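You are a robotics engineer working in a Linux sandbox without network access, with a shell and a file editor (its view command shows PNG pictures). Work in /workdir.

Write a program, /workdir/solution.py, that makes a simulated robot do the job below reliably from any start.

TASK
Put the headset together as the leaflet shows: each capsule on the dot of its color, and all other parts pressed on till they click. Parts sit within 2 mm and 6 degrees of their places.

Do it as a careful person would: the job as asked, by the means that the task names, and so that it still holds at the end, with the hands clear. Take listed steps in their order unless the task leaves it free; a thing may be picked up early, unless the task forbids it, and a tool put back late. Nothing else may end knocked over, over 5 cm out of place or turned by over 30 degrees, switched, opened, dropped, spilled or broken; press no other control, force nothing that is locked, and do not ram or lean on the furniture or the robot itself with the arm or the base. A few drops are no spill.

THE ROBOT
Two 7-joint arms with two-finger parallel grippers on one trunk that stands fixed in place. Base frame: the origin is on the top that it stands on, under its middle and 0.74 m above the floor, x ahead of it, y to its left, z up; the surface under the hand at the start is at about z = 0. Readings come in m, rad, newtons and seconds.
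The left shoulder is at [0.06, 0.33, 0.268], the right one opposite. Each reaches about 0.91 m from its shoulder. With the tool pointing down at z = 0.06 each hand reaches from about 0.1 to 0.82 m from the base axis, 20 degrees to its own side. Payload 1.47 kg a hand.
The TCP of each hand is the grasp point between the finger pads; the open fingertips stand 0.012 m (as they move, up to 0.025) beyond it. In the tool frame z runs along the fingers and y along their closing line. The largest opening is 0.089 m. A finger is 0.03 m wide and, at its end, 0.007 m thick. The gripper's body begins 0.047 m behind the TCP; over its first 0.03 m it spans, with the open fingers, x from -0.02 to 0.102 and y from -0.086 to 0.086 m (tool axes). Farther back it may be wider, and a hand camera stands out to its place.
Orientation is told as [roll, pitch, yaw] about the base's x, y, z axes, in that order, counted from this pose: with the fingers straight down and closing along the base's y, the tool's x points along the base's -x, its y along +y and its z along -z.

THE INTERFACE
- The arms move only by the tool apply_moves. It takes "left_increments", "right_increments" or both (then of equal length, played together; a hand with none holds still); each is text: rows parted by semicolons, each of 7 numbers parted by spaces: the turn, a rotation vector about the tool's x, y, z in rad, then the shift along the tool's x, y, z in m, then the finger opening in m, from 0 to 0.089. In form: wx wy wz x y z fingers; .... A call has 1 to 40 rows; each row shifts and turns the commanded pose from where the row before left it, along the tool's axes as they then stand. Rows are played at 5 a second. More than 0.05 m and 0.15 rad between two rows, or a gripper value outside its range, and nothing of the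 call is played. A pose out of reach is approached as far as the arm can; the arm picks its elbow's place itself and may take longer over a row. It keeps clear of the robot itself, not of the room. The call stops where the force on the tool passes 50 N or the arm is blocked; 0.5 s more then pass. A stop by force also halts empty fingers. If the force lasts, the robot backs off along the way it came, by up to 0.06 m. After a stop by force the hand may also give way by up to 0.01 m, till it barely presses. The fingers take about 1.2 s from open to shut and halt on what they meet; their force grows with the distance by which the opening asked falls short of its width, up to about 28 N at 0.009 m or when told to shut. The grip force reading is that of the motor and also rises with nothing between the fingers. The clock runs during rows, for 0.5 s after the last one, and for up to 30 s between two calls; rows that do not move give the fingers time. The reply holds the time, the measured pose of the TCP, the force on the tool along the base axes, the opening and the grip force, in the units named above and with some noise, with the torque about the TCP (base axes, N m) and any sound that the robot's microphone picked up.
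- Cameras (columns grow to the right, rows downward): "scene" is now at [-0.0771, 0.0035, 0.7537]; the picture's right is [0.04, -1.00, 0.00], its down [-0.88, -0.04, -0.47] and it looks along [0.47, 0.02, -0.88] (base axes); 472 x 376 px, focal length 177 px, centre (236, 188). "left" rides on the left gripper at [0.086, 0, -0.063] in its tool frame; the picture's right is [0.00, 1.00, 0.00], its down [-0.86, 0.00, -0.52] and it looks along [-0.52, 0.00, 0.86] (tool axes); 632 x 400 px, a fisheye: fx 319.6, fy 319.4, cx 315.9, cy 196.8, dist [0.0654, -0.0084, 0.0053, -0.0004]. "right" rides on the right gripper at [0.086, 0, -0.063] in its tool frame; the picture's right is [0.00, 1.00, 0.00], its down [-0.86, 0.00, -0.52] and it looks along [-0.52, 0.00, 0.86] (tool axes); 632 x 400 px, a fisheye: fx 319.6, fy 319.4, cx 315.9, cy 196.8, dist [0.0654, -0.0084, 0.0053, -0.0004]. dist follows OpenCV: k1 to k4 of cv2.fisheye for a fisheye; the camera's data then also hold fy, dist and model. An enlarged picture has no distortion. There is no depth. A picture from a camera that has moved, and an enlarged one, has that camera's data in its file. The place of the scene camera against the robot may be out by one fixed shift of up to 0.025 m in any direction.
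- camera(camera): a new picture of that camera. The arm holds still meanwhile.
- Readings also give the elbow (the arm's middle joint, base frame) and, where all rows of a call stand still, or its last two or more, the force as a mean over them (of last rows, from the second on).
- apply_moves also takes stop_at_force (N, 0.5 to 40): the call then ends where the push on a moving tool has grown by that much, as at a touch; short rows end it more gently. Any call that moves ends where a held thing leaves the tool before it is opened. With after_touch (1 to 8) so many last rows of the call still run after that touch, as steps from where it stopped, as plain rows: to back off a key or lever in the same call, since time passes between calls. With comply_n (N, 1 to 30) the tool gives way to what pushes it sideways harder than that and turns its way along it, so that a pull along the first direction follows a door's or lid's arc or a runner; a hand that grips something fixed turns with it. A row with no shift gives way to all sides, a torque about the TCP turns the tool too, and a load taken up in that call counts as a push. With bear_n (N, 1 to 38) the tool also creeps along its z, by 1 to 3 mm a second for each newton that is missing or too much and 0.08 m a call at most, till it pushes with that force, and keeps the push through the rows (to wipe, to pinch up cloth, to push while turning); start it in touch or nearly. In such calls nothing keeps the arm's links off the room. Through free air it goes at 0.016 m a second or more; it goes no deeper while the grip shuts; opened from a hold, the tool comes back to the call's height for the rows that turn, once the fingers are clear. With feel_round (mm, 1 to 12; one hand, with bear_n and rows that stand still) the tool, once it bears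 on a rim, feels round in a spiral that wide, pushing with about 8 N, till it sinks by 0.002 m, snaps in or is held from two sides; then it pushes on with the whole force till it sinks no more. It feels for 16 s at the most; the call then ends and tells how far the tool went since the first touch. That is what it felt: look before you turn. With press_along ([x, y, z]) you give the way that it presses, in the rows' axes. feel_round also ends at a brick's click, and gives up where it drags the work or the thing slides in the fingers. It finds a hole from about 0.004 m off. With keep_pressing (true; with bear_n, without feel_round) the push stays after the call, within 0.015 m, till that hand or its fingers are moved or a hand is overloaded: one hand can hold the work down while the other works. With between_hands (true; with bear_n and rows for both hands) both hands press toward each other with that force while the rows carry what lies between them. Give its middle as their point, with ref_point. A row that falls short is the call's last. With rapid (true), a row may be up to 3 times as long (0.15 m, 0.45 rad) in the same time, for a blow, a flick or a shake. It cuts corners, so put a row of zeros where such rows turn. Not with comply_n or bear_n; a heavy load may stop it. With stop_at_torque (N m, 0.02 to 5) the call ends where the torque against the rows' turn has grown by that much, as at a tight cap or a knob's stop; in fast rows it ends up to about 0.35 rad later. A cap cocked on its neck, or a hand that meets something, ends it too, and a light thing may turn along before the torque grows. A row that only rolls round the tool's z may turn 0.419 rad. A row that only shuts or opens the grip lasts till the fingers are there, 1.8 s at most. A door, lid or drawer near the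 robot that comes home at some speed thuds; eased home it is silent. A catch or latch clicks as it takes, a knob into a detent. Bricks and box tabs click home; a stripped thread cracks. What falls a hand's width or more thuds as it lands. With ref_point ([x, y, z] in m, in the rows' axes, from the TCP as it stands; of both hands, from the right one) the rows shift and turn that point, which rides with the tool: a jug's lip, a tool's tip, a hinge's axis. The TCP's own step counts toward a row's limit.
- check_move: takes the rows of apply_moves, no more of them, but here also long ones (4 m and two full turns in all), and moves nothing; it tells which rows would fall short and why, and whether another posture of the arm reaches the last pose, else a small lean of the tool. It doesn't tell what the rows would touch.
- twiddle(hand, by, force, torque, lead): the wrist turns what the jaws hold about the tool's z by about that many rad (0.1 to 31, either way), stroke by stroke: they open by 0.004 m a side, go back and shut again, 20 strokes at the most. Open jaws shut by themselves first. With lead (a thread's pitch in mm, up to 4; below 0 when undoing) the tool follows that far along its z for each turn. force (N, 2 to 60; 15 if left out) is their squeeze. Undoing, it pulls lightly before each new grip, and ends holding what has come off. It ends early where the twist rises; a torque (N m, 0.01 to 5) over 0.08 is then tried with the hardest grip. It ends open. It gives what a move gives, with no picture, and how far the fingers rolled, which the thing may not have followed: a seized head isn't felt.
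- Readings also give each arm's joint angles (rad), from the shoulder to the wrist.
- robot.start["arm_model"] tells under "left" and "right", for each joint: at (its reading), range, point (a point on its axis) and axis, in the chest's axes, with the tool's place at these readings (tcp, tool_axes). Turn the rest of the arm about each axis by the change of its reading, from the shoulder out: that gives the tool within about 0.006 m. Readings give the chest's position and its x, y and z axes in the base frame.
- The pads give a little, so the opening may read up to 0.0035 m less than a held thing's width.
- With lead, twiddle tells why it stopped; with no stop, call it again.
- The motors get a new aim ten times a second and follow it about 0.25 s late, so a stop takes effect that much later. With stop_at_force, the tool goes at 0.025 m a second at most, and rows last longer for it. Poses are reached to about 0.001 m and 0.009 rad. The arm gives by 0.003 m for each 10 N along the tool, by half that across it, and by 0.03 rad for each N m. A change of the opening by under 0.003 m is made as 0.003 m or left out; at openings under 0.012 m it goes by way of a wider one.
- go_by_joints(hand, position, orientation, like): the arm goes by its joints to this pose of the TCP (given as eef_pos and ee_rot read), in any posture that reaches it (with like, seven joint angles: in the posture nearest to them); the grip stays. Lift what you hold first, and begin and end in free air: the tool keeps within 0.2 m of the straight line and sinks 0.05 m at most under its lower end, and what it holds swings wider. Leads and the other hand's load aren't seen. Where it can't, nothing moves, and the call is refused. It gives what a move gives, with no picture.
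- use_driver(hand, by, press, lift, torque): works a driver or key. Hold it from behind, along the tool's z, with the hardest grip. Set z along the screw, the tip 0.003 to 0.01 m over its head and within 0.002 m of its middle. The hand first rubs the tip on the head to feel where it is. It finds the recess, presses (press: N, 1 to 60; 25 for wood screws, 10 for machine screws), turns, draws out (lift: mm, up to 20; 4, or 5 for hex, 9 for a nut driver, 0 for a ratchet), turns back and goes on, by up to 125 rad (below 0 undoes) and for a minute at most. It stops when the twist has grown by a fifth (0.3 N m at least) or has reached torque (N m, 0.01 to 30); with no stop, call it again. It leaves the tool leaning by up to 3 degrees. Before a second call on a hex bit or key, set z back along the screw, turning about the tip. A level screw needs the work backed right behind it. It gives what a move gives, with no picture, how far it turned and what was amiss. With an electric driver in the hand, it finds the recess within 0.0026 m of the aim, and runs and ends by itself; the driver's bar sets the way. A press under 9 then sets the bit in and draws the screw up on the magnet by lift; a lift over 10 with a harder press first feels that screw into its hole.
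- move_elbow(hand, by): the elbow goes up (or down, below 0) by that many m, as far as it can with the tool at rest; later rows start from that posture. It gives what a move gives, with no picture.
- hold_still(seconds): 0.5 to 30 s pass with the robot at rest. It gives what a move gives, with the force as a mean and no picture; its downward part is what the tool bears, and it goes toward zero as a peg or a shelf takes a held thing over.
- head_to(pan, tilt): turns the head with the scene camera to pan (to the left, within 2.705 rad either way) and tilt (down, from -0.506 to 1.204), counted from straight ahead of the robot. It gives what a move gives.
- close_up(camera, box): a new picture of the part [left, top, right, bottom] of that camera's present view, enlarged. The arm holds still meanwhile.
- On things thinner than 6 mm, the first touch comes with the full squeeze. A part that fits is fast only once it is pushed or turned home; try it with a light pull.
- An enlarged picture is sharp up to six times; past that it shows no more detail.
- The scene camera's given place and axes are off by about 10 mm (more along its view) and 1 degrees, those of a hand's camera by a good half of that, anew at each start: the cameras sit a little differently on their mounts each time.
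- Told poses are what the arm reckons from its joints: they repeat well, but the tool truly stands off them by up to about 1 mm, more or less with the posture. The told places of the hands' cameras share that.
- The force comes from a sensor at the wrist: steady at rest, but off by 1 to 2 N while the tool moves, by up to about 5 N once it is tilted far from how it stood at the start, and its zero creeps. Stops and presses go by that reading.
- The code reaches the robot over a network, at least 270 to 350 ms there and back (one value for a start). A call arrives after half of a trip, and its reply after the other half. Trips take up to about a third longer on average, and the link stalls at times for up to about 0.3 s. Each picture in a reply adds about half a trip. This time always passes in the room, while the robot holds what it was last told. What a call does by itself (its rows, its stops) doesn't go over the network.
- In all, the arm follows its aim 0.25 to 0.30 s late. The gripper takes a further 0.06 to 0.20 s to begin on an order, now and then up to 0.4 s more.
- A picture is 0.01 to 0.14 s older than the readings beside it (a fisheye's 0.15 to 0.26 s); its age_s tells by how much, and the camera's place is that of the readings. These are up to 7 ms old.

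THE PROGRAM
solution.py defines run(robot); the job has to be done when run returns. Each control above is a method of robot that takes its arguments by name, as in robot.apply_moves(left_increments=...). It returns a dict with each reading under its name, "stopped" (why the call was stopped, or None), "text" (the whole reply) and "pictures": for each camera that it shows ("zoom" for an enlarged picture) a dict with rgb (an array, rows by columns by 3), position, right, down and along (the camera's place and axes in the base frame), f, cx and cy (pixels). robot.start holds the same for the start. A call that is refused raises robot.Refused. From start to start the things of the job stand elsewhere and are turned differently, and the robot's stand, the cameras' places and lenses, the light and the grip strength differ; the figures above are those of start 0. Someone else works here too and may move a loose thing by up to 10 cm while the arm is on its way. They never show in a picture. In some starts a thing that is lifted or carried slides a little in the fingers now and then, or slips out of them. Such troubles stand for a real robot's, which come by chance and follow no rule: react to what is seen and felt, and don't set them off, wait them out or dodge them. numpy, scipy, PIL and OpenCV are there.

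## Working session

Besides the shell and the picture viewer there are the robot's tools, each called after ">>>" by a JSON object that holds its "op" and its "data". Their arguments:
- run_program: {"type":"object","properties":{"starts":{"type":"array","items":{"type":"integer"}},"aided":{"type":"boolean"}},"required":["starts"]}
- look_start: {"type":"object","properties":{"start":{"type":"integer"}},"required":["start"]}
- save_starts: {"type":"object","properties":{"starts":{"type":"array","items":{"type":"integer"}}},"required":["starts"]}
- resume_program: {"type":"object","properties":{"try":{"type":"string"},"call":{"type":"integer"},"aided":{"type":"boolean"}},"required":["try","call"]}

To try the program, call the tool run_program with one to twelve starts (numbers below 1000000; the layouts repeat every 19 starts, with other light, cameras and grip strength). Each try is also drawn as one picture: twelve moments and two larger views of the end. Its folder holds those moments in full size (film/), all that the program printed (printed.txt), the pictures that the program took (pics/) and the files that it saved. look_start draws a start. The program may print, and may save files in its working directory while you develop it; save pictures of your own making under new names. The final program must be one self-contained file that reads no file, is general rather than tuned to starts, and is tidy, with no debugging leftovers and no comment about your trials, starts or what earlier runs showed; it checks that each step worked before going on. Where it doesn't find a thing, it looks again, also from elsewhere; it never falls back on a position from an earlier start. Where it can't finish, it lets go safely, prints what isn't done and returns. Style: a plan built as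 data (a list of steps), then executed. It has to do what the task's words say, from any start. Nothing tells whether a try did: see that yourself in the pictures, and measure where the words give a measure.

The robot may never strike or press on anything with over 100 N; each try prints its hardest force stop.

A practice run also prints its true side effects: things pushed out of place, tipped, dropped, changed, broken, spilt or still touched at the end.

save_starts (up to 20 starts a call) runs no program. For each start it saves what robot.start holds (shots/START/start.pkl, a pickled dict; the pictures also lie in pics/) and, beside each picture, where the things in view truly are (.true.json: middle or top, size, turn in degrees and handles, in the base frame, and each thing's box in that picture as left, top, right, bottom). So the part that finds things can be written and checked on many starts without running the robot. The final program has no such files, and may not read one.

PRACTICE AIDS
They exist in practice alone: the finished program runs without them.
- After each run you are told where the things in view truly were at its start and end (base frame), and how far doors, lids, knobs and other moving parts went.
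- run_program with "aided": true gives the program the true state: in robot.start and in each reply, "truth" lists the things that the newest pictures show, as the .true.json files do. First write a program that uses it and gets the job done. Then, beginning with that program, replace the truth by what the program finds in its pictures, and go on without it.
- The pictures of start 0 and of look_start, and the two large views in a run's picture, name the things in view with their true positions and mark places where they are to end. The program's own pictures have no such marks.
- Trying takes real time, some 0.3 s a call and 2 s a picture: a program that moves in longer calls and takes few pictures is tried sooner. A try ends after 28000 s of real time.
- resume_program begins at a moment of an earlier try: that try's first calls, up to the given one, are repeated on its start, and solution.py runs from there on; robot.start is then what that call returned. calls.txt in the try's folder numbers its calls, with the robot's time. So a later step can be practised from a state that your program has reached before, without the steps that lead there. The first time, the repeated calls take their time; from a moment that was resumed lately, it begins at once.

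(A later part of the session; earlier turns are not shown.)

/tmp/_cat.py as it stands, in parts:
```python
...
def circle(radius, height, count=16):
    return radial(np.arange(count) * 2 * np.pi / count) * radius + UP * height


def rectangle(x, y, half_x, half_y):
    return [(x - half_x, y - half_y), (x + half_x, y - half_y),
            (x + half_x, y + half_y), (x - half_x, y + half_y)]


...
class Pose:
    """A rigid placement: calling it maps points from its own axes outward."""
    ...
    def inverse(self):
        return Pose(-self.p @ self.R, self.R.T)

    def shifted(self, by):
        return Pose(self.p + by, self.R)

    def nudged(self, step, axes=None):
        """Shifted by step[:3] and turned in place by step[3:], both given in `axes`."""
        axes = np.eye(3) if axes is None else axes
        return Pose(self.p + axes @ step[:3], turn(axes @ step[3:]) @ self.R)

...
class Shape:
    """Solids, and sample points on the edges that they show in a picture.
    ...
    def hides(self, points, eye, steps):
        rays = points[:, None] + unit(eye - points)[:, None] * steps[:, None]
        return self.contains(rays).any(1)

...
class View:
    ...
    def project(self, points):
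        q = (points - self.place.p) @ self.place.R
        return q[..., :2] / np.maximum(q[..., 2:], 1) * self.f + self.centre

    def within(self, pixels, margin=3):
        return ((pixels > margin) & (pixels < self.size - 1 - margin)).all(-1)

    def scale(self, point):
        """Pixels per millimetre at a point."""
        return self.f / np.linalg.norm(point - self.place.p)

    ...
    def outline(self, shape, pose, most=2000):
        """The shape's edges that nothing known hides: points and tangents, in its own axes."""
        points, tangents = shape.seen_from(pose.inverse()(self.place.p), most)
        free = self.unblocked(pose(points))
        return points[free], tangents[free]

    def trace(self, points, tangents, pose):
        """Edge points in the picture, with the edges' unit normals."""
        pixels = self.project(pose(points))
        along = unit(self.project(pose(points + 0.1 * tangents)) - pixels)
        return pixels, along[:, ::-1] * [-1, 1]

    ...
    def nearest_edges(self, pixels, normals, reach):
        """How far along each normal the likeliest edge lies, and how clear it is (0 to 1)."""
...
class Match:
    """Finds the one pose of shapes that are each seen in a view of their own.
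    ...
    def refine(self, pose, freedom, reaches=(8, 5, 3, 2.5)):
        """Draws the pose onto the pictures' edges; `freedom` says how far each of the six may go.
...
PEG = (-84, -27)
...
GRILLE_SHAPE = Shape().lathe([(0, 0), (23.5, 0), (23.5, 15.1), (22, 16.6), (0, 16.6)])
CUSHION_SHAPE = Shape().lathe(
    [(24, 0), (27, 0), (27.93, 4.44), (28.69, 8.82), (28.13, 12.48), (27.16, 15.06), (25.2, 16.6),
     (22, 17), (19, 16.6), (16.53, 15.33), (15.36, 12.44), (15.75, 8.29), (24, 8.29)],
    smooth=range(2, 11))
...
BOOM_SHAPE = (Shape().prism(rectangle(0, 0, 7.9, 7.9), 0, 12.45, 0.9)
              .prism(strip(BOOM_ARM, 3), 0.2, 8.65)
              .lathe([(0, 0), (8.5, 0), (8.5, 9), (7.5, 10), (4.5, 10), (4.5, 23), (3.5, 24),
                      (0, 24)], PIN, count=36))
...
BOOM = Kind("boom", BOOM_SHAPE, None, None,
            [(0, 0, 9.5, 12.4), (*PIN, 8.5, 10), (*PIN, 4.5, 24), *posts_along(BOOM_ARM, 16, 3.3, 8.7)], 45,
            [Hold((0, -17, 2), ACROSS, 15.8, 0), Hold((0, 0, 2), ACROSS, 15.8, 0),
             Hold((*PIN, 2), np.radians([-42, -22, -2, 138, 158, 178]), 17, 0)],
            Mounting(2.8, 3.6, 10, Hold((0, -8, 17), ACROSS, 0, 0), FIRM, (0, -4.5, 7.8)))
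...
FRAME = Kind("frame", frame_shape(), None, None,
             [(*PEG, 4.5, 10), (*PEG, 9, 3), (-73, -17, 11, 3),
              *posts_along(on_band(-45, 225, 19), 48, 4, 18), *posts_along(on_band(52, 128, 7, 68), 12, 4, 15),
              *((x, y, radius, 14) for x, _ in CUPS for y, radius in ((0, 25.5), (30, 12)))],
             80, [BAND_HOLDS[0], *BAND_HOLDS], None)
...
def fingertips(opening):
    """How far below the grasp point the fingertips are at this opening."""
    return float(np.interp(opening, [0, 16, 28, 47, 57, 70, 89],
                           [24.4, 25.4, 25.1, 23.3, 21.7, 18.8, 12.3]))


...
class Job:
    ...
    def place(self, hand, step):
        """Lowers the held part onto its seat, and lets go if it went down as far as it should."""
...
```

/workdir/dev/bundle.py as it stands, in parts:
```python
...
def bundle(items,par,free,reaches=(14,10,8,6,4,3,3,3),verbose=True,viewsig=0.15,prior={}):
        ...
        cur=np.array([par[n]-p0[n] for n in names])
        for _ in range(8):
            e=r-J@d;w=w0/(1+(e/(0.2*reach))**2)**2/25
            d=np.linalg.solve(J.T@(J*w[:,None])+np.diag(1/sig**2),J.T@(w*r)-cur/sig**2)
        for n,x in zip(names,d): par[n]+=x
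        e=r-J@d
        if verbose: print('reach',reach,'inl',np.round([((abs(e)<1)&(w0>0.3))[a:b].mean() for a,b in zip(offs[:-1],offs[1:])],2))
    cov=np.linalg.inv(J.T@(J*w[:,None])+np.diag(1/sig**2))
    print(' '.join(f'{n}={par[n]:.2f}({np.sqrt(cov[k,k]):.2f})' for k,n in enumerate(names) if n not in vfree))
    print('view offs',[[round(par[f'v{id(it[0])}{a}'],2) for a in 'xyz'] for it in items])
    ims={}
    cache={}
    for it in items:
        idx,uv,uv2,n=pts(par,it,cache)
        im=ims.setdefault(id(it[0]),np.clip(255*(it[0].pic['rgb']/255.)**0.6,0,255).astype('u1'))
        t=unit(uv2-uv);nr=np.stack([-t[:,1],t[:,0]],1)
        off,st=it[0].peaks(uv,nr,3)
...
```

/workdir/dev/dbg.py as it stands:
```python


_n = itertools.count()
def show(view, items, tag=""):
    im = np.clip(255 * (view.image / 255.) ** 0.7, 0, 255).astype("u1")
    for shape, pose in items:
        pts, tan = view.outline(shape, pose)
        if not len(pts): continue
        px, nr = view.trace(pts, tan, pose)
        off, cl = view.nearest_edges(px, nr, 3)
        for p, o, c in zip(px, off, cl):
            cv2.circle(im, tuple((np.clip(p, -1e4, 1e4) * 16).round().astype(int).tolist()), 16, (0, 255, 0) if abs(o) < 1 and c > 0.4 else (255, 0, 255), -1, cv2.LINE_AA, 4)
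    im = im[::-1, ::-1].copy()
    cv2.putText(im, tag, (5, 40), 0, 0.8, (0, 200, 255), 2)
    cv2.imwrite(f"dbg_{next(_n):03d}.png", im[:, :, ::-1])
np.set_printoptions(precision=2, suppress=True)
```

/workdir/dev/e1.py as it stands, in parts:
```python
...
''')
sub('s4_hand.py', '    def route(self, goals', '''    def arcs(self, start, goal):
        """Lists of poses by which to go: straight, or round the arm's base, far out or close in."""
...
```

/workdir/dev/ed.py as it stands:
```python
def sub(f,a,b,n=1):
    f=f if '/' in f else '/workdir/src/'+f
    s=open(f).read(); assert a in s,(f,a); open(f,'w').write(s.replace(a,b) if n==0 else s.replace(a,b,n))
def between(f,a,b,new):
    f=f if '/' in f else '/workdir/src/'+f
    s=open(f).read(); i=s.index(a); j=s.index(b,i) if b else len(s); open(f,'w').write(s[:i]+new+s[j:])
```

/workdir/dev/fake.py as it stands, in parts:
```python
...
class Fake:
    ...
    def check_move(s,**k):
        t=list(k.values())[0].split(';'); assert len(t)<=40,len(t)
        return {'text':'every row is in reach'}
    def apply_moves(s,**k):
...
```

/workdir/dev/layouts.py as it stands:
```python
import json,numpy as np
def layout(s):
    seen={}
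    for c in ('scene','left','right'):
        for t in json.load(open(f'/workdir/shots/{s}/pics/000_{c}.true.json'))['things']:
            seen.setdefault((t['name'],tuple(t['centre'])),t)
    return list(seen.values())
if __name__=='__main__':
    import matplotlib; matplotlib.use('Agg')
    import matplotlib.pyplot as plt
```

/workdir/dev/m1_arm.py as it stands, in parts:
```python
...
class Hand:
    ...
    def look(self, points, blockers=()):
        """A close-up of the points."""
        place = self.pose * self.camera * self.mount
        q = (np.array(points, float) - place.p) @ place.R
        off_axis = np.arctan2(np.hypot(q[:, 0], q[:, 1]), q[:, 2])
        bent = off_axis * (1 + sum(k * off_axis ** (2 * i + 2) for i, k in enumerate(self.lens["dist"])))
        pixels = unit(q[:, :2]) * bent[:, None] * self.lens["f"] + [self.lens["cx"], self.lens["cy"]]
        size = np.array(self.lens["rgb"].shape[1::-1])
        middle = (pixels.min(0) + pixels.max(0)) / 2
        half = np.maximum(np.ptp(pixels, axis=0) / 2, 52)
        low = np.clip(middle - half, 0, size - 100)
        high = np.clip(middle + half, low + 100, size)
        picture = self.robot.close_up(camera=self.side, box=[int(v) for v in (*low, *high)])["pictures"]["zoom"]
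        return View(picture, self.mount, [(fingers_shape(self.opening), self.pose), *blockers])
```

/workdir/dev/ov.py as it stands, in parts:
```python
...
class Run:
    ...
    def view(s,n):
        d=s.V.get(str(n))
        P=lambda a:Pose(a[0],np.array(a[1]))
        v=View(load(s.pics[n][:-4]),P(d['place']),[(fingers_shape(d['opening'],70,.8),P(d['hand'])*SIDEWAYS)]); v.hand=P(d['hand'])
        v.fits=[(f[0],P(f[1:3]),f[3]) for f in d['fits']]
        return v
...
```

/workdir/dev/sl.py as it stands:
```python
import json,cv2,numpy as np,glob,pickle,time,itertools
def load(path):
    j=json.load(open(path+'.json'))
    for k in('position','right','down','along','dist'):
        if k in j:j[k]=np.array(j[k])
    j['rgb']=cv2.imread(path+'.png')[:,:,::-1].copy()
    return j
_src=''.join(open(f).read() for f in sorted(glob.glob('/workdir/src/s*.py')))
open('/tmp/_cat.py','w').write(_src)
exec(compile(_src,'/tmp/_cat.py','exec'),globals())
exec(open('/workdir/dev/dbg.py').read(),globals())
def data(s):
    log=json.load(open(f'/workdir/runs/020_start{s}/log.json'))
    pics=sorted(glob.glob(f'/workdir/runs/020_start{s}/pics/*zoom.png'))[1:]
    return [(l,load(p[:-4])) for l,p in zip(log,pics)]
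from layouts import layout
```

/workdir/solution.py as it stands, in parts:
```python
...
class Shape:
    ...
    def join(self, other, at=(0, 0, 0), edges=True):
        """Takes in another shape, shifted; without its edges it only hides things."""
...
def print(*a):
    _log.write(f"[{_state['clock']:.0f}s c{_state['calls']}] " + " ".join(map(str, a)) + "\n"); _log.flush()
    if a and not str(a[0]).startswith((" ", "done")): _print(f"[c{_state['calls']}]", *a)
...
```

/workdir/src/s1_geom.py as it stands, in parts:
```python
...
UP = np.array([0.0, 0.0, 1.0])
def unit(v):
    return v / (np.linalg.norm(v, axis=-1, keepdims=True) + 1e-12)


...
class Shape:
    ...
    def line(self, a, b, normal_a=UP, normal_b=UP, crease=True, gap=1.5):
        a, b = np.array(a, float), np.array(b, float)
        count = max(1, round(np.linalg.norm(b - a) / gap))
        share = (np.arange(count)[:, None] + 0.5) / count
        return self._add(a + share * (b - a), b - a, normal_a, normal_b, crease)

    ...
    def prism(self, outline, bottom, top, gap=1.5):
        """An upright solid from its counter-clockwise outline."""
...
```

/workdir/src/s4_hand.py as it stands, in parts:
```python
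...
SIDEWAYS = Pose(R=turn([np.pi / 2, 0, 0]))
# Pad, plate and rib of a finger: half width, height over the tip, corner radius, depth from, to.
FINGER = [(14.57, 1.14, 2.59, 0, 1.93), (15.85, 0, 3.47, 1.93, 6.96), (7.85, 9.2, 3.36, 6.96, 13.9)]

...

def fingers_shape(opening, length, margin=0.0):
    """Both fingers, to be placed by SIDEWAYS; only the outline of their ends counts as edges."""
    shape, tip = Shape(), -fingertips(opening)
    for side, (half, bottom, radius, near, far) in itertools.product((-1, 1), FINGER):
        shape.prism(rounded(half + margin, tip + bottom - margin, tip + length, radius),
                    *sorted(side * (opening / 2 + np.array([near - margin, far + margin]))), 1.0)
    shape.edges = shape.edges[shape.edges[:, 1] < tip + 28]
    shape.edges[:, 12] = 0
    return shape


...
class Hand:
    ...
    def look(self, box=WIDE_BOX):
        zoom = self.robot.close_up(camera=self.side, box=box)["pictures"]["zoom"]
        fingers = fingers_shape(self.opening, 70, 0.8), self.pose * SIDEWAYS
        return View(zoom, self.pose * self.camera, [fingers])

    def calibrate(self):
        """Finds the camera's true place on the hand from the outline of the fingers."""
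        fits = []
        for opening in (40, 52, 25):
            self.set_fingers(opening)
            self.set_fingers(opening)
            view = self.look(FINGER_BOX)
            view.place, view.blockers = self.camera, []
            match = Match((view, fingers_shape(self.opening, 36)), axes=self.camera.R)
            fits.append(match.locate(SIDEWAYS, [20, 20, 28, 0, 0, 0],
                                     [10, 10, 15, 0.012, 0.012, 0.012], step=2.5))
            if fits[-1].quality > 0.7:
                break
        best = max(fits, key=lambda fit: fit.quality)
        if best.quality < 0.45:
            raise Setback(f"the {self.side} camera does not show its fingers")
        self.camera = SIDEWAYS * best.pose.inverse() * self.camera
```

```bash
cd /workdir; cat > dev/zoom.py <<'EOF'
"""zoom.py: crops round a 3D point with overlay"""
from ov import *
def crop(v,pt,half_mm,items=(),out=500,gamma=.6):
    c=v.project(np.array(pt,float)); h=half_mm*v.scale(np.array(pt,float)); k=out/(2*h)
    M=np.array([[-k,0,out/2+k*c[0]],[0,-k,out/2+k*c[1]]])
    im=cv2.warpAffine(v.raw,M,(out,out),flags=cv2.INTER_CUBIC)
    im=np.clip(255*(im/255.)**gamma,0,255).astype('u1')
    for shape,pose in items:
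        pts,_=v.outline(shape,pose)
        if len(pts):
            for p in v.project(pose(pts)): cv2.circle(im,tuple(((M@[*p,1]).clip(-1e4,1e4)*16).round().astype(int).tolist()),24,(255,0,255),-1,cv2.LINE_AA,4)
    return im
def getv(r,n):
    v=r.view(n); v.raw=cv2.imread(r.pics[n])[:,:,::-1]; return v
def sheet2(ims,cols):
    ims=ims+[ims[0]*0]*(-len(ims)%cols)
    cv2.imwrite('/tmp/a.png',np.vstack([np.hstack(ims[i:i+cols]) for i in range(0,len(ims),cols)])[:,:,::-1])
EOF
cd dev; cat > t1.py <<'EOF'
from zoom import *
r=Run('025_start2'); ims=[]
for n in (31,33,43):
    v=getv(r,n); k,p,q=v.fits[0]
    if k=='load': p=p*Pose(BOOM.mounting.pivot).inverse()
    ims.append(crop(v,p([0,0,6]),14,[(BOOM_SHAPE,p)],440))
for n in (33,43,52):
    v=getv(r,n); 
    f=[p for k,p,q in v.fits if k=='frame']; p=f[-1] if f else p0; p0=p
    ims.append(crop(v,p([*PEG,6]),12,[(FRAME.shape,p)],440))
sheet2(ims,3)
EOF
python3 t1.py
```

```text
(no output)
```

View /tmp/a.png

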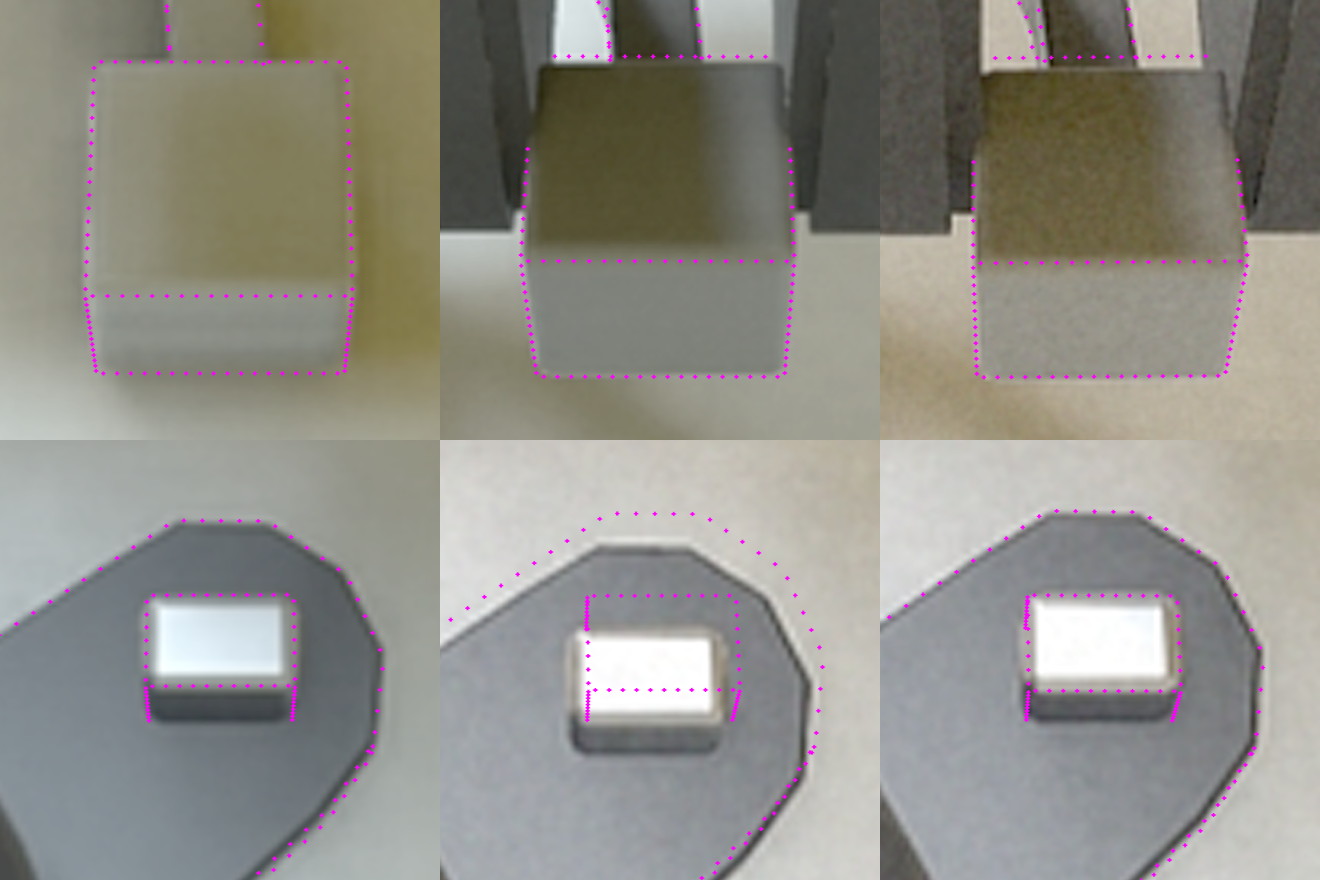

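```bash
cd /workdir; cat > dev/x20.py <<'EOF'
import numpy as np
from scipy.spatial.transform import Rotation
def run(robot):
    r=robot.start
    def show(r): print(np.round(np.array(r['right_eef_pos'])*1000,1), np.round(r['right_ee_rot'],2), np.round(r['right_joint angles'],2), np.round(r['right_elbow'],2), r['stopped'])
    r=robot.hold_still(seconds=0.5); show(r)
    def rows(r,d,n):
        R=Rotation.from_euler('xyz',r['right_ee_rot']).as_matrix()@np.diag([-1,1,-1.])
        v=R.T@np.array(d)/1000/n
        return '; '.join([f'0 0 0 {v[0]:.6f} {v[1]:.6f} {v[2]:.6f} 0.016']*n)
    for d in ([0,0,45],[-10,10,45],[-20,20,45],[0,0,10]):
        print(d,robot.check_move(right_increments=rows(r,d,4))['text'][:420])
    r=robot.apply_moves(right_increments=rows(r,[0,0,45],4)); show(r); print(r['text'][:500])
EOF
cp dev/x20.py solution.py
```

```text
(no output)
```

>>> {"op": "resume_program", "data": {"try": "025_start10", "call": 46}}

```text
start 10: the program ran to its end; ended at 143 s after 6 calls; force stops 0; side effects: hs capsule left is still touched; picture: runs/026_start10/film.png
truly, at the start (base frame, m): headset frame middle [0.236, -0.052, 0.009], turned -166.0 degrees; blue speaker capsule middle [-0.009, -0.25, 0.009], turned -30.0 degrees; red speaker capsule middle [0.31, 0.122, 0.009], turned 125.0 degrees; speaker grille middle [0.212, 0.155, 0.008], turned 62.0 degrees; ear cushion middle [0.353, 0.285, 0.008], turned -152.0 degrees; speaker grille middle [0.41, -0.417, 0.008], turned -101.0 degrees; ear cushion middle [0.343, -0.247, 0.008], turned 43.0 degrees; microphone boom middle [0.03, 0.186, 0.012], turned 63.0 degrees; foam windscreen middle [0.145, -0.229, 0.012], turned 173.0 degrees; headset leaflet middle [0.543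, -0.036, 0.133], turned -87.0 degrees
truly, at the end (base frame, m): headset frame middle [0.236, -0.052, 0.009], turned -166.0 degrees; blue speaker capsule middle [-0.008, -0.25, 0.021], turned -30.0 degrees; red speaker capsule middle [0.31, 0.122, 0.009], turned 125.0 degrees; speaker grille middle [0.212, 0.155, 0.008], turned 62.0 degrees; ear cushion middle [0.353, 0.285, 0.008], turned -152.0 degrees; speaker grille middle [0.41, -0.417, 0.008], turned -101.0 degrees; ear cushion middle [0.343, -0.247, 0.008], turned 43.0 degrees; microphone boom middle [0.03, 0.186, 0.012], turned 63.0 degrees; foam windscreen middle [0.145, -0.229, 0.012], turned 173.0 degrees; headset leaflet middle [0.543, -0.036, 0.133], turned -87.0 degrees
[ -12.7 -245.9   30.2] [ 0.   -0.52 -0.79] [ 1.77 -0.38  0.66  3.03  0.27  0.97 -0.23] [ 0.04 -0.41  0.55] None
[0, 0, 45] right hand would fall short: row 2, 3, 4 (row 2: the arm would meet the robot's body; short by 0.01 m and 0.0 rad; no clear posture reaches the last pose from here; it does with the tool turned by [0.017, 0.244, -0.087] rad about the base axes)
[-10, 10, 45] every row is in reach
[-20, 20, 45] every row is in reach
[0, 0, 10] every row is in reach
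[ -12.4 -246.1   42.9] [ 0.   -0.52 -0.79] [ 1.79 -0.46  0.64  3.03  0.28  1.05 -0.25] [ 0.05 -0.43  0.55] None
clock: 142.4
left_eef_pos: [0.5701, 0.3295, 0.3002]
left_ee_rot: [-0.003, 0.539, 1.534]
left_ft_force: [-0.7, -0.2, -1.1]
left_torque: [-0.06, -0.1, 0.04]
left_width: 0.0884
left_gripper_force: 0.1
left_joint angles: [0.417, 0.239, -0.744, 1.658, 0.661, 1.536, -2.037]
left_elbow: [0.1722, 0.3189, 0.5439]
right_eef_pos: [-0.0124, -0.2461, 0.0429]
right_ee_rot: [0.002, -0.524, -0.793]
right_ft_force: [-0.1, -0.9, -0.8]
right_torque: [0.06, -0.03, 0.06]
right_width: 0.0276
right_gripper_force: 28.3
```

```bash
cd /workdir; python3 dev/ov.py 025_start18 3 0.75 5 7 8 10 11 12
```

```text
(no output)
```

View /tmp/a.png

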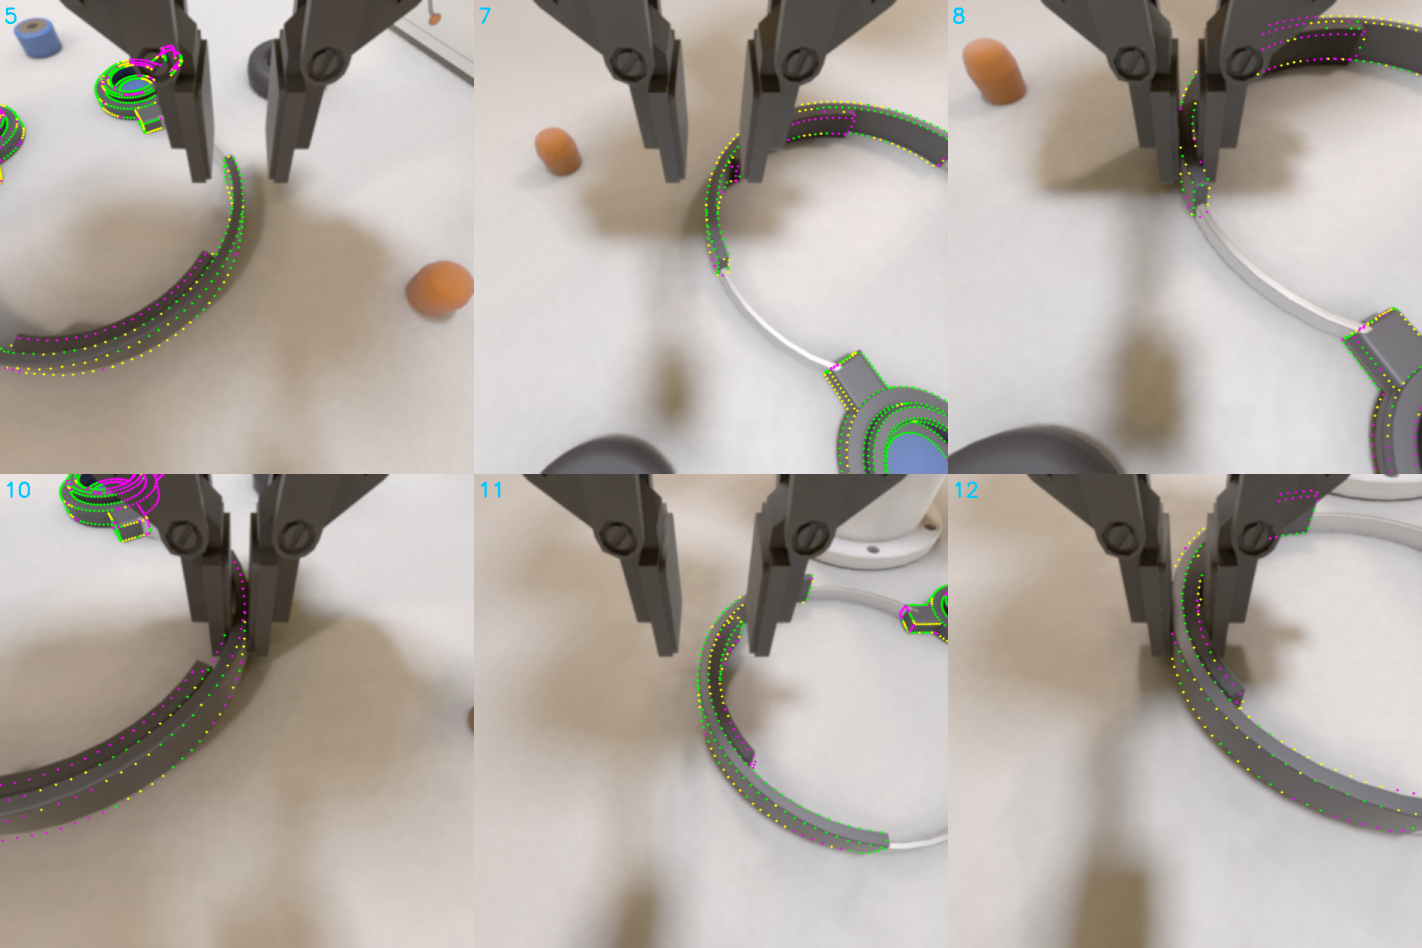

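```bash
cd /workdir/dev; cat sl.py; cat > e2.py <<'EOF'
from ed import *
between('s1_geom.py','    def prism(self','    def join(self','''    def prism(self, outline, bottom, top, gap=1.5, bevel=0.0, crease=True):
        """An upright solid from its counter-clockwise outline, bevelled at the top and bottom."""
        corners = np.c_[outline, np.zeros(len(outline))]
        face = unit(np.cross(np.roll(corners, -1, 0) - corners, UP))
        before = np.roll(face, 1, 0)
        bend = (face * before).sum(1)
        inset = bevel * (face + before) / (1 + bend[:, None])
        for height, way in ((top, UP), (bottom, -UP)):
            rims = [(corners + UP * height - way * bevel, face, face * bool(bevel) + way)]
            rims += [(corners - inset + UP * height, face + way, face * 0 + way)] * bool(bevel)
            for rim, *normals in rims:
                for edge in zip(rim, np.roll(rim, -1, 0), *normals):
                    self.line(*edge, crease, gap)
        for corner, *normals, cosine in zip(corners, before, face, bend):
            self.line(corner + UP * (bottom + bevel), corner + UP * (top - bevel), *normals,
                      crease and cosine < 0.6, gap)
        self.solids.append(((corners - inset / 2)[:, :2], None, (bottom + bevel / 2, top - bevel / 2)))
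        return self

''')
EOF
python3 e2.py; cat > t2.py <<'EOF'
from zoom import *
r=Run('025_start18'); ims=[]
for n,pt in ((8,(-62,60,5)),(8,(-72,100,9)),(10,(-45,145,9)),(12,(50,140,9)),(11,(68,90,9)),(7,(-50,25,5))):
    v=getv(r,n); k,p,q=v.fits[0]
    ims.append(crop(v,p(pt),32,[],440))
sheet2(ims,3)
EOF
python3 t2.py
```

```text
import json,cv2,numpy as np,glob,pickle,time,itertools
def load(path):
    j=json.load(open(path+'.json'))
    for k in('position','right','down','along','dist'):
        if k in j:j[k]=np.array(j[k])
    j['rgb']=cv2.imread(path+'.png')[:,:,::-1].copy()
    return j
_src=''.join(open(f).read() for f in sorted(glob.glob('/workdir/src/s*.py')))
open('/tmp/_cat.py','w').write(_src)
exec(compile(_src,'/tmp/_cat.py','exec'),globals())
exec(open('/workdir/dev/dbg.py').read(),globals())
def data(s):
    log=json.load(open(f'/workdir/runs/020_start{s}/log.json'))
    pics=sorted(glob.glob(f'/workdir/runs/020_start{s}/pics/*zoom.png'))[1:]
    return [(l,load(p[:-4])) for l,p in zip(log,pics)]
from layouts import layout
```

View /tmp/a.png

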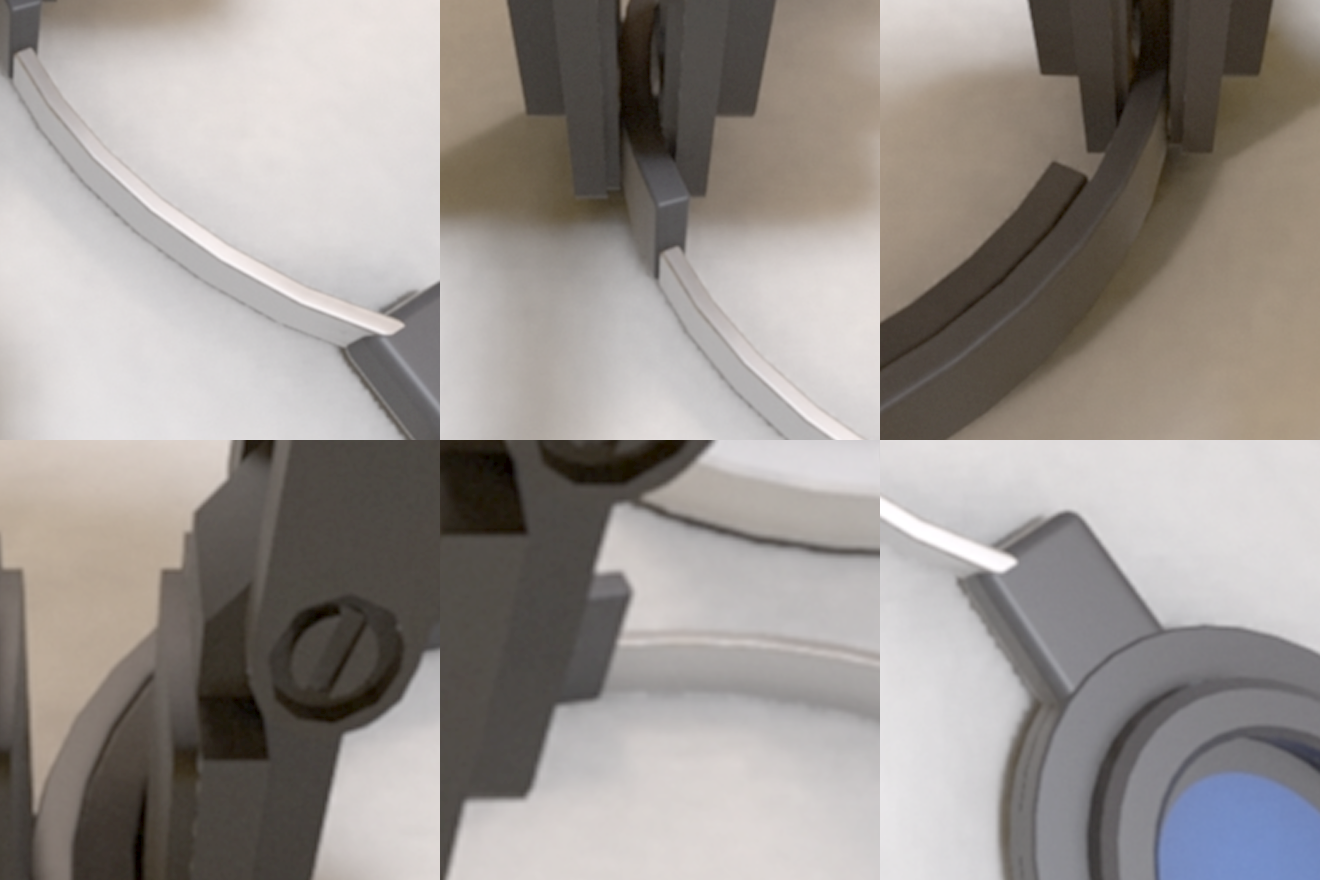

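```bash
cd /workdir/dev; cat > bun.py <<'EOF'
from zoom import *
from scipy.spatial import cKDTree
from collections import defaultdict
def bundle(build,par,obs,iters=6,reaches=(6,5,4,3,3,3,3,3),free=None,prior=1.0,verbose=True):
    """obs: dicts view,pose,dof(6 sigmas),group,extra(Shape to join w/o edges); group z offset shared"""
    names=[n for n in par if free is None or n in free]; p0=dict(par); par=dict(par)
    groups=sorted({o['group'] for o in obs}); dz={g:0. for g in groups}
    for it in range(iters):
        S=build(**par); tree=cKDTree(S.edges[:,:3]); D=[]
        for n in names:
            for e in (1e-3,-1e-3):
                E=build(**{**par,n:par[n]+e}).edges
                if E.shape==S.edges.shape: D.append((E[:,:3]-S.edges[:,:3])/e); break
            else: D.append(S.edges[:,:3]*0)
        D=np.array(D); N=len(names)+len(groups); H=np.zeros((N,N)); b=np.zeros(N); reach=reaches[min(it,len(reaches)-1)]; qs=[]
        for o in obs:
            v=o['view']; shape=S if not o.get('extra') else Shape().join(S).join(o['extra'],edges=False)
            pose=o['pose'].shifted(UP*dz[o['group']])
            f=Match((v,shape)).refine(pose,o['dof'],(reach,reach)); pose=f.pose; o['pose']=pose.shifted(-UP*dz[o['group']]); o['q']=f.quality; qs.append(f.quality)
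            pts,tan=v.outline(shape,pose)
            if len(pts)<12: continue
            px,nr=v.trace(pts,tan,pose); k=v.within(px); pts,px,nr=pts[k],px[k],nr[k]
            if len(pts)<12: continue
            off,cl=v.nearest_edges(px,nr,reach); idx=tree.query(pts)[1]
            J=lambda P:((v.project(P)-px)*nr).sum(1)/1e-4
            A=np.zeros((len(pts),N))
            for j in range(len(names)): A[:,j]=J(pose(pts+1e-4*D[j][idx]))
            A[:,len(names)+groups.index(o['group'])]=J(pose(pts)+1e-4*UP)
            B=np.array([J(pose.nudged(1e-4*e)(pts)) for e,s in zip(np.eye(6),o['dof']) if s>0]).T
            w=cl/(1+(off/(.4*reach))**2)**2/4
            BB=np.linalg.inv(B.T@(B*w[:,None])+np.diag([s**-2. for s in o['dof'] if s>0])); AB=A.T@(B*w[:,None])
            H+=A.T@(A*w[:,None])-AB@BB@AB.T; b+=A.T@(w*off)-AB@BB@(B.T@(w*off))
        cur=np.array([par[n]-p0[n] for n in names]+[dz[g] for g in groups]); pr=np.r_[np.ones(len(names))/prior**2,np.ones(len(groups))*4]
        st=np.linalg.solve(H+np.diag(pr),b-pr*cur)
        for n,s in zip(names,st): par[n]+=s
        for g,s in zip(groups,st[len(names):]): dz[g]+=s
        if verbose: print(it,'q %.3f'%np.mean(qs),'step %.2f'%abs(st).max(),flush=True)
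    print(', '.join(f'{n}={par[n]:.2f}' for n in names)); print({g:round(z,2) for g,z in dz.items()})
    return par
def links(opening):
    s=Shape(); tip=-fingertips(opening); h=opening/2
    for side in (1,-1):
        o=np.array([(h+8,tip+27),(h+18,tip+27),(h+26,tip+36),(86,50),(86,70),(h+8,70)])
        o=o*[side,1]
        s.prism(o[::side],-15,15)
    return s
LINKP=Pose(R=np.array([[0,0,1],[1,0,0],[0,1,0.]]))
EOF
cat > t3.py <<'EOF'
from bun import *
ims=[]
for run,ns in (('025_start2',(31,33,54,57,5)),('025_start18',(8,))):
  r=Run(run)
  for n in ns:
    v=getv(r,n); op=r.V[str(n)]['opening']
    px=np.dstack(np.meshgrid(np.arange(632.),np.arange(632.)))
    rays=np.dstack([(px-v.centre)/v.f,np.ones((632,632))])[::2,::2].reshape(-1,3)@v.place.R.T
    pts=v.place.p+unit(rays)*220
    v.blockers.append((links(op),v.hand*LINKP)); v.place.p
    m=~np.concatenate([v.unblocked_(pts[i:i+20000]) if 0 else np.all([~b.hides(pl.inverse()(pts[i:i+20000]),pl.inverse()(v.place.p),np.arange(60,200,2.)) for b,pl in v.blockers],0) for i in range(0,len(pts),20000)]).reshape(316,316)
    im=(255*(v.raw/255.)**.6).astype('u1'); cs,_=cv2.findContours(m.astype('u1'),cv2.RETR_LIST,cv2.CHAIN_APPROX_NONE)
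    cv2.drawContours(im,[c*2 for c in cs],-1,(255,0,255),1); ims.append(im[::-1,::-1][:340].copy())
sheet2(ims,2)
EOF
python3 t3.py
```

```text
(no output)
```

View /tmp/a.png

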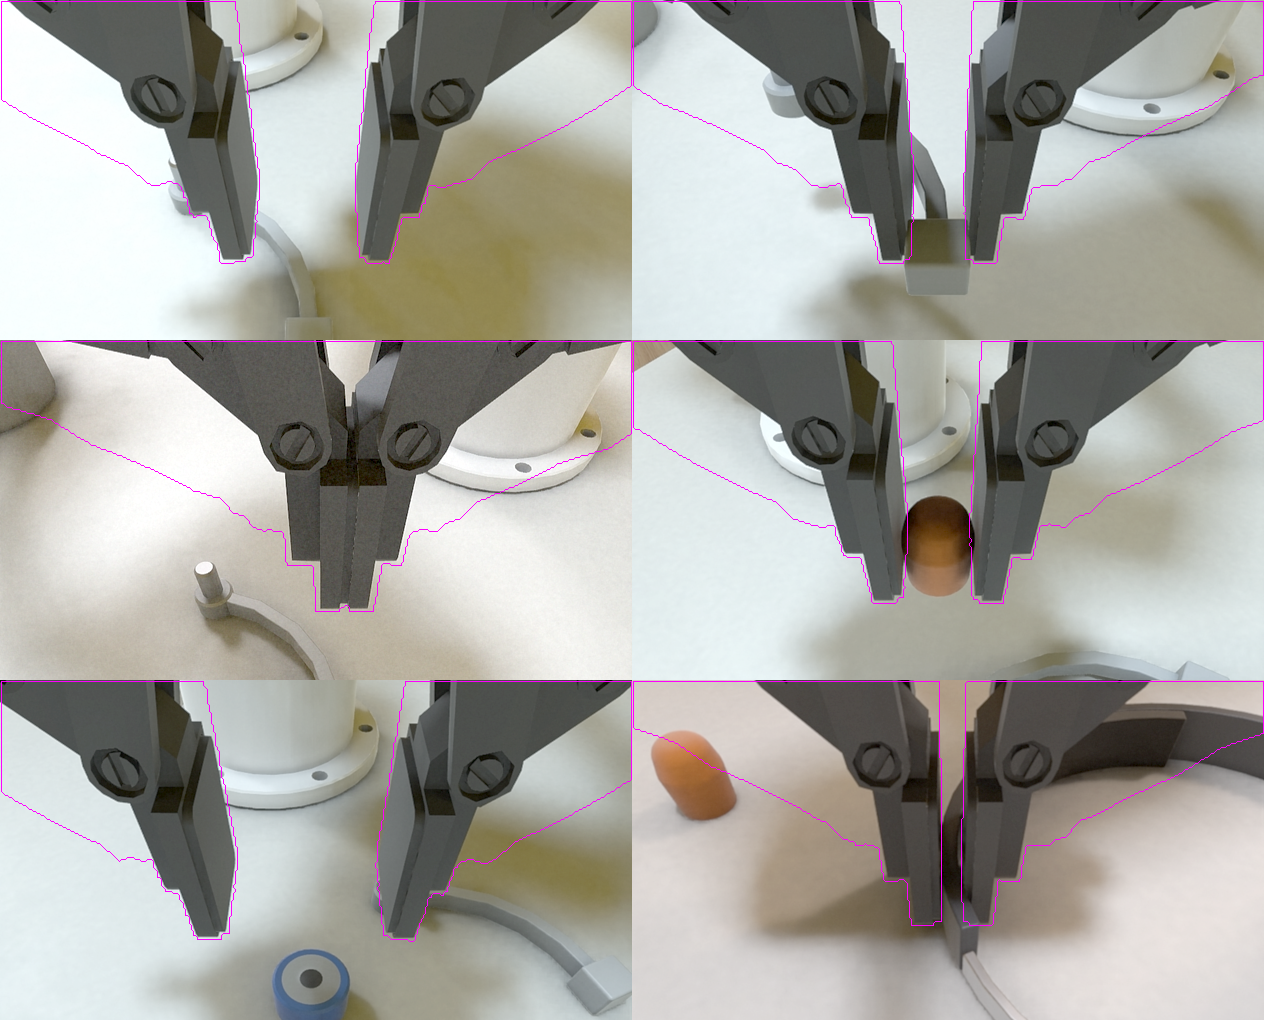

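```bash
cd /workdir/dev; cat > t4.py <<'EOF'
from bun import *
r=Run('025_start2')
for n,P in ((33,[(195,125),(171,100),(168,85),(38,0)]),(54,[(290,135),(268,105),(265,90),(150,12),(90,0)]),(5,[(120,122),(90,88),(85,72),(0,5)]),(31,[(155,128),(128,98),(125,82),(15,0)])):
    v=getv(r,n); op=r.V[str(n)]['opening']; cam=v.hand.inverse()*v.place
    for x in (-12,):
        out=[]
        for p in P:
            ray=cam.R@np.r_[(631-np.array(p)-v.centre)/v.f,1]; q=cam.p+ray*(x-cam.p[0])/ray[0]
            out.append((round(abs(q[1])-op/2,1),round(q[2]+fingertips(op),1)))
        print(n,op,out)
EOF
python3 t4.py | sed 's/np.float64//g'
```

```text
33 16.0 [((12.7), (40.4)), ((15.9), (45.6)), ((15.6), (48.4)), ((31.1), (61.6))]
54 0.0 [((11.7), (39.4)), ((15.2), (45.5)), ((15.4), (48.2)), ((30.7), (60.2)), ((38.6), (61.8))]
5 42.3 [((13.7), (39.3)), ((16.4), (46.1)), ((15.9), (49.0)), ((24.0), (59.2))]
31 29.6 [((13.8), (39.2)), ((16.7), (45.5)), ((16.1), (48.5)), ((27.7), (61.1))]
```

```bash
cd /workdir/dev; cat > e3.py <<'EOF'
from ed import *
sub('s4_hand.py','''# Pad, plate and rib of a finger: half width, height over the tip, corner radius, depth from, to.
FINGER = [(14.57, 1.14, 2.59, 0, 1.93), (15.85, 0, 3.47, 1.93, 6.96), (7.85, 9.2, 3.36, 6.96, 13.9)]''',
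'''# A finger's layers (pad, plate, rib, link): half width, height over the tip, corner radius, depths.
FINGER = [(14.57, 1.14, 2.59, 0, 1.93), (15.85, 0, 3.47, 1.93, 6.96), (7.85, 9.2, 3.36, 6.96, 13.9),
          (12, 41, 1, 7, 17), (12, 50, 1, 17, 23), (12, 55, 1, 23, 29), (12, 59, 1, 29, 70)]''')
sub('s4_hand.py','def fingers_shape(opening, length, margin=0.0)','def fingers_shape(opening, margin=0.0)')
sub('s4_hand.py','tip + length, radius','tip + 75, radius')
sub('s4_hand.py','fingers_shape(self.opening, 70, 0.8)','fingers_shape(self.opening, 0.8)')
sub('s4_hand.py','fingers_shape(self.opening, 36)','fingers_shape(self.opening)')
sub('/workdir/dev/ov.py',"fingers_shape(d['opening'],70,.8)","fingers_shape(d['opening'],.8)")
EOF
python3 e3.py; cat > t5.py <<'EOF'
from bun import *
def lug(py=2.35,px=3.85,pt=9.9,pb=.5,lt=2.75,lb=0,**k):
    o=np.array([(-72.2, -5.1), (-89.7, -20.15), (-92.1, -23.5), (-92.8, -28), (-90.9, -32.6),(-86.6, -35.65), (-81.45, -35.7), (-59.05, -20.6)])
    o=o+np.array([[k[f'x{i}'],k[f'y{i}']] for i in range(8)])
    s=Shape().prism(o,lb,lt,1.1); s.prism(rectangle(*PEG,px,py),1.0,pt,.7,pb)
    s.join(CUSHION_SHAPE,(-50,0,19)).join(GRILLE_SHAPE,(-50,0,9))
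    return s
obs=[]
for run in ('025_start2','025_start18','025_start116','021*'):
    r=Run(run)
    for n in sorted(map(int,r.V)):
        d=r.V[str(n)]; ks=[f[0] for f in d['fits']]
        if 'load' in ks and 'frame' in ks and abs(d['opening']-16)<1.5:
            v=getv(r,n); obs.append(dict(view=v,pose=[p for k,p,q in v.fits if k=='frame'][-1],dof=[3,3,0,0,0,.04],group=run+d['side'],n=n))
print(len(obs))
par=dict(py=2.45,px=3.95,pt=9.9,pb=.5,lt=2.75,lb=0,**{f'{a}{i}':0 for a in 'xy' for i in range(8)})
par=bundle(lug,par,obs,5,(3,3,2.5),prior=.5)
S=lug(**par)
sheet2([crop(o['view'],o['pose']([*PEG,6]),12,[(S,o['pose'])],330) for o in obs[::max(1,len(obs)//8)][:8]],4)
EOF
python3 t5.py
```

```text
18
0 q 0.546 step 0.86
1 q 0.582 step 0.21
2 q 0.587 step 0.08
3 q 0.589 step 0.06
4 q 0.590 step 0.03
py=2.33, px=3.82, pt=9.20, pb=0.52, lt=1.88, lb=1.02, x0=-0.10, x1=0.07, x2=-0.19, x3=-0.19, x4=-0.08, x5=-0.06, x6=0.09, x7=0.20, y0=0.12, y1=0.30, y2=0.08, y3=-0.17, y4=-0.20, y5=-0.02, y6=-0.04, y7=-0.31
{'021*left': np.float64(0.01), '025_start116left': np.float64(0.01), '025_start18left': np.float64(-0.13), '025_start18right': np.float64(-0.17), '025_start2left': np.float64(0.25), '025_start2right': np.float64(0.06)}
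```

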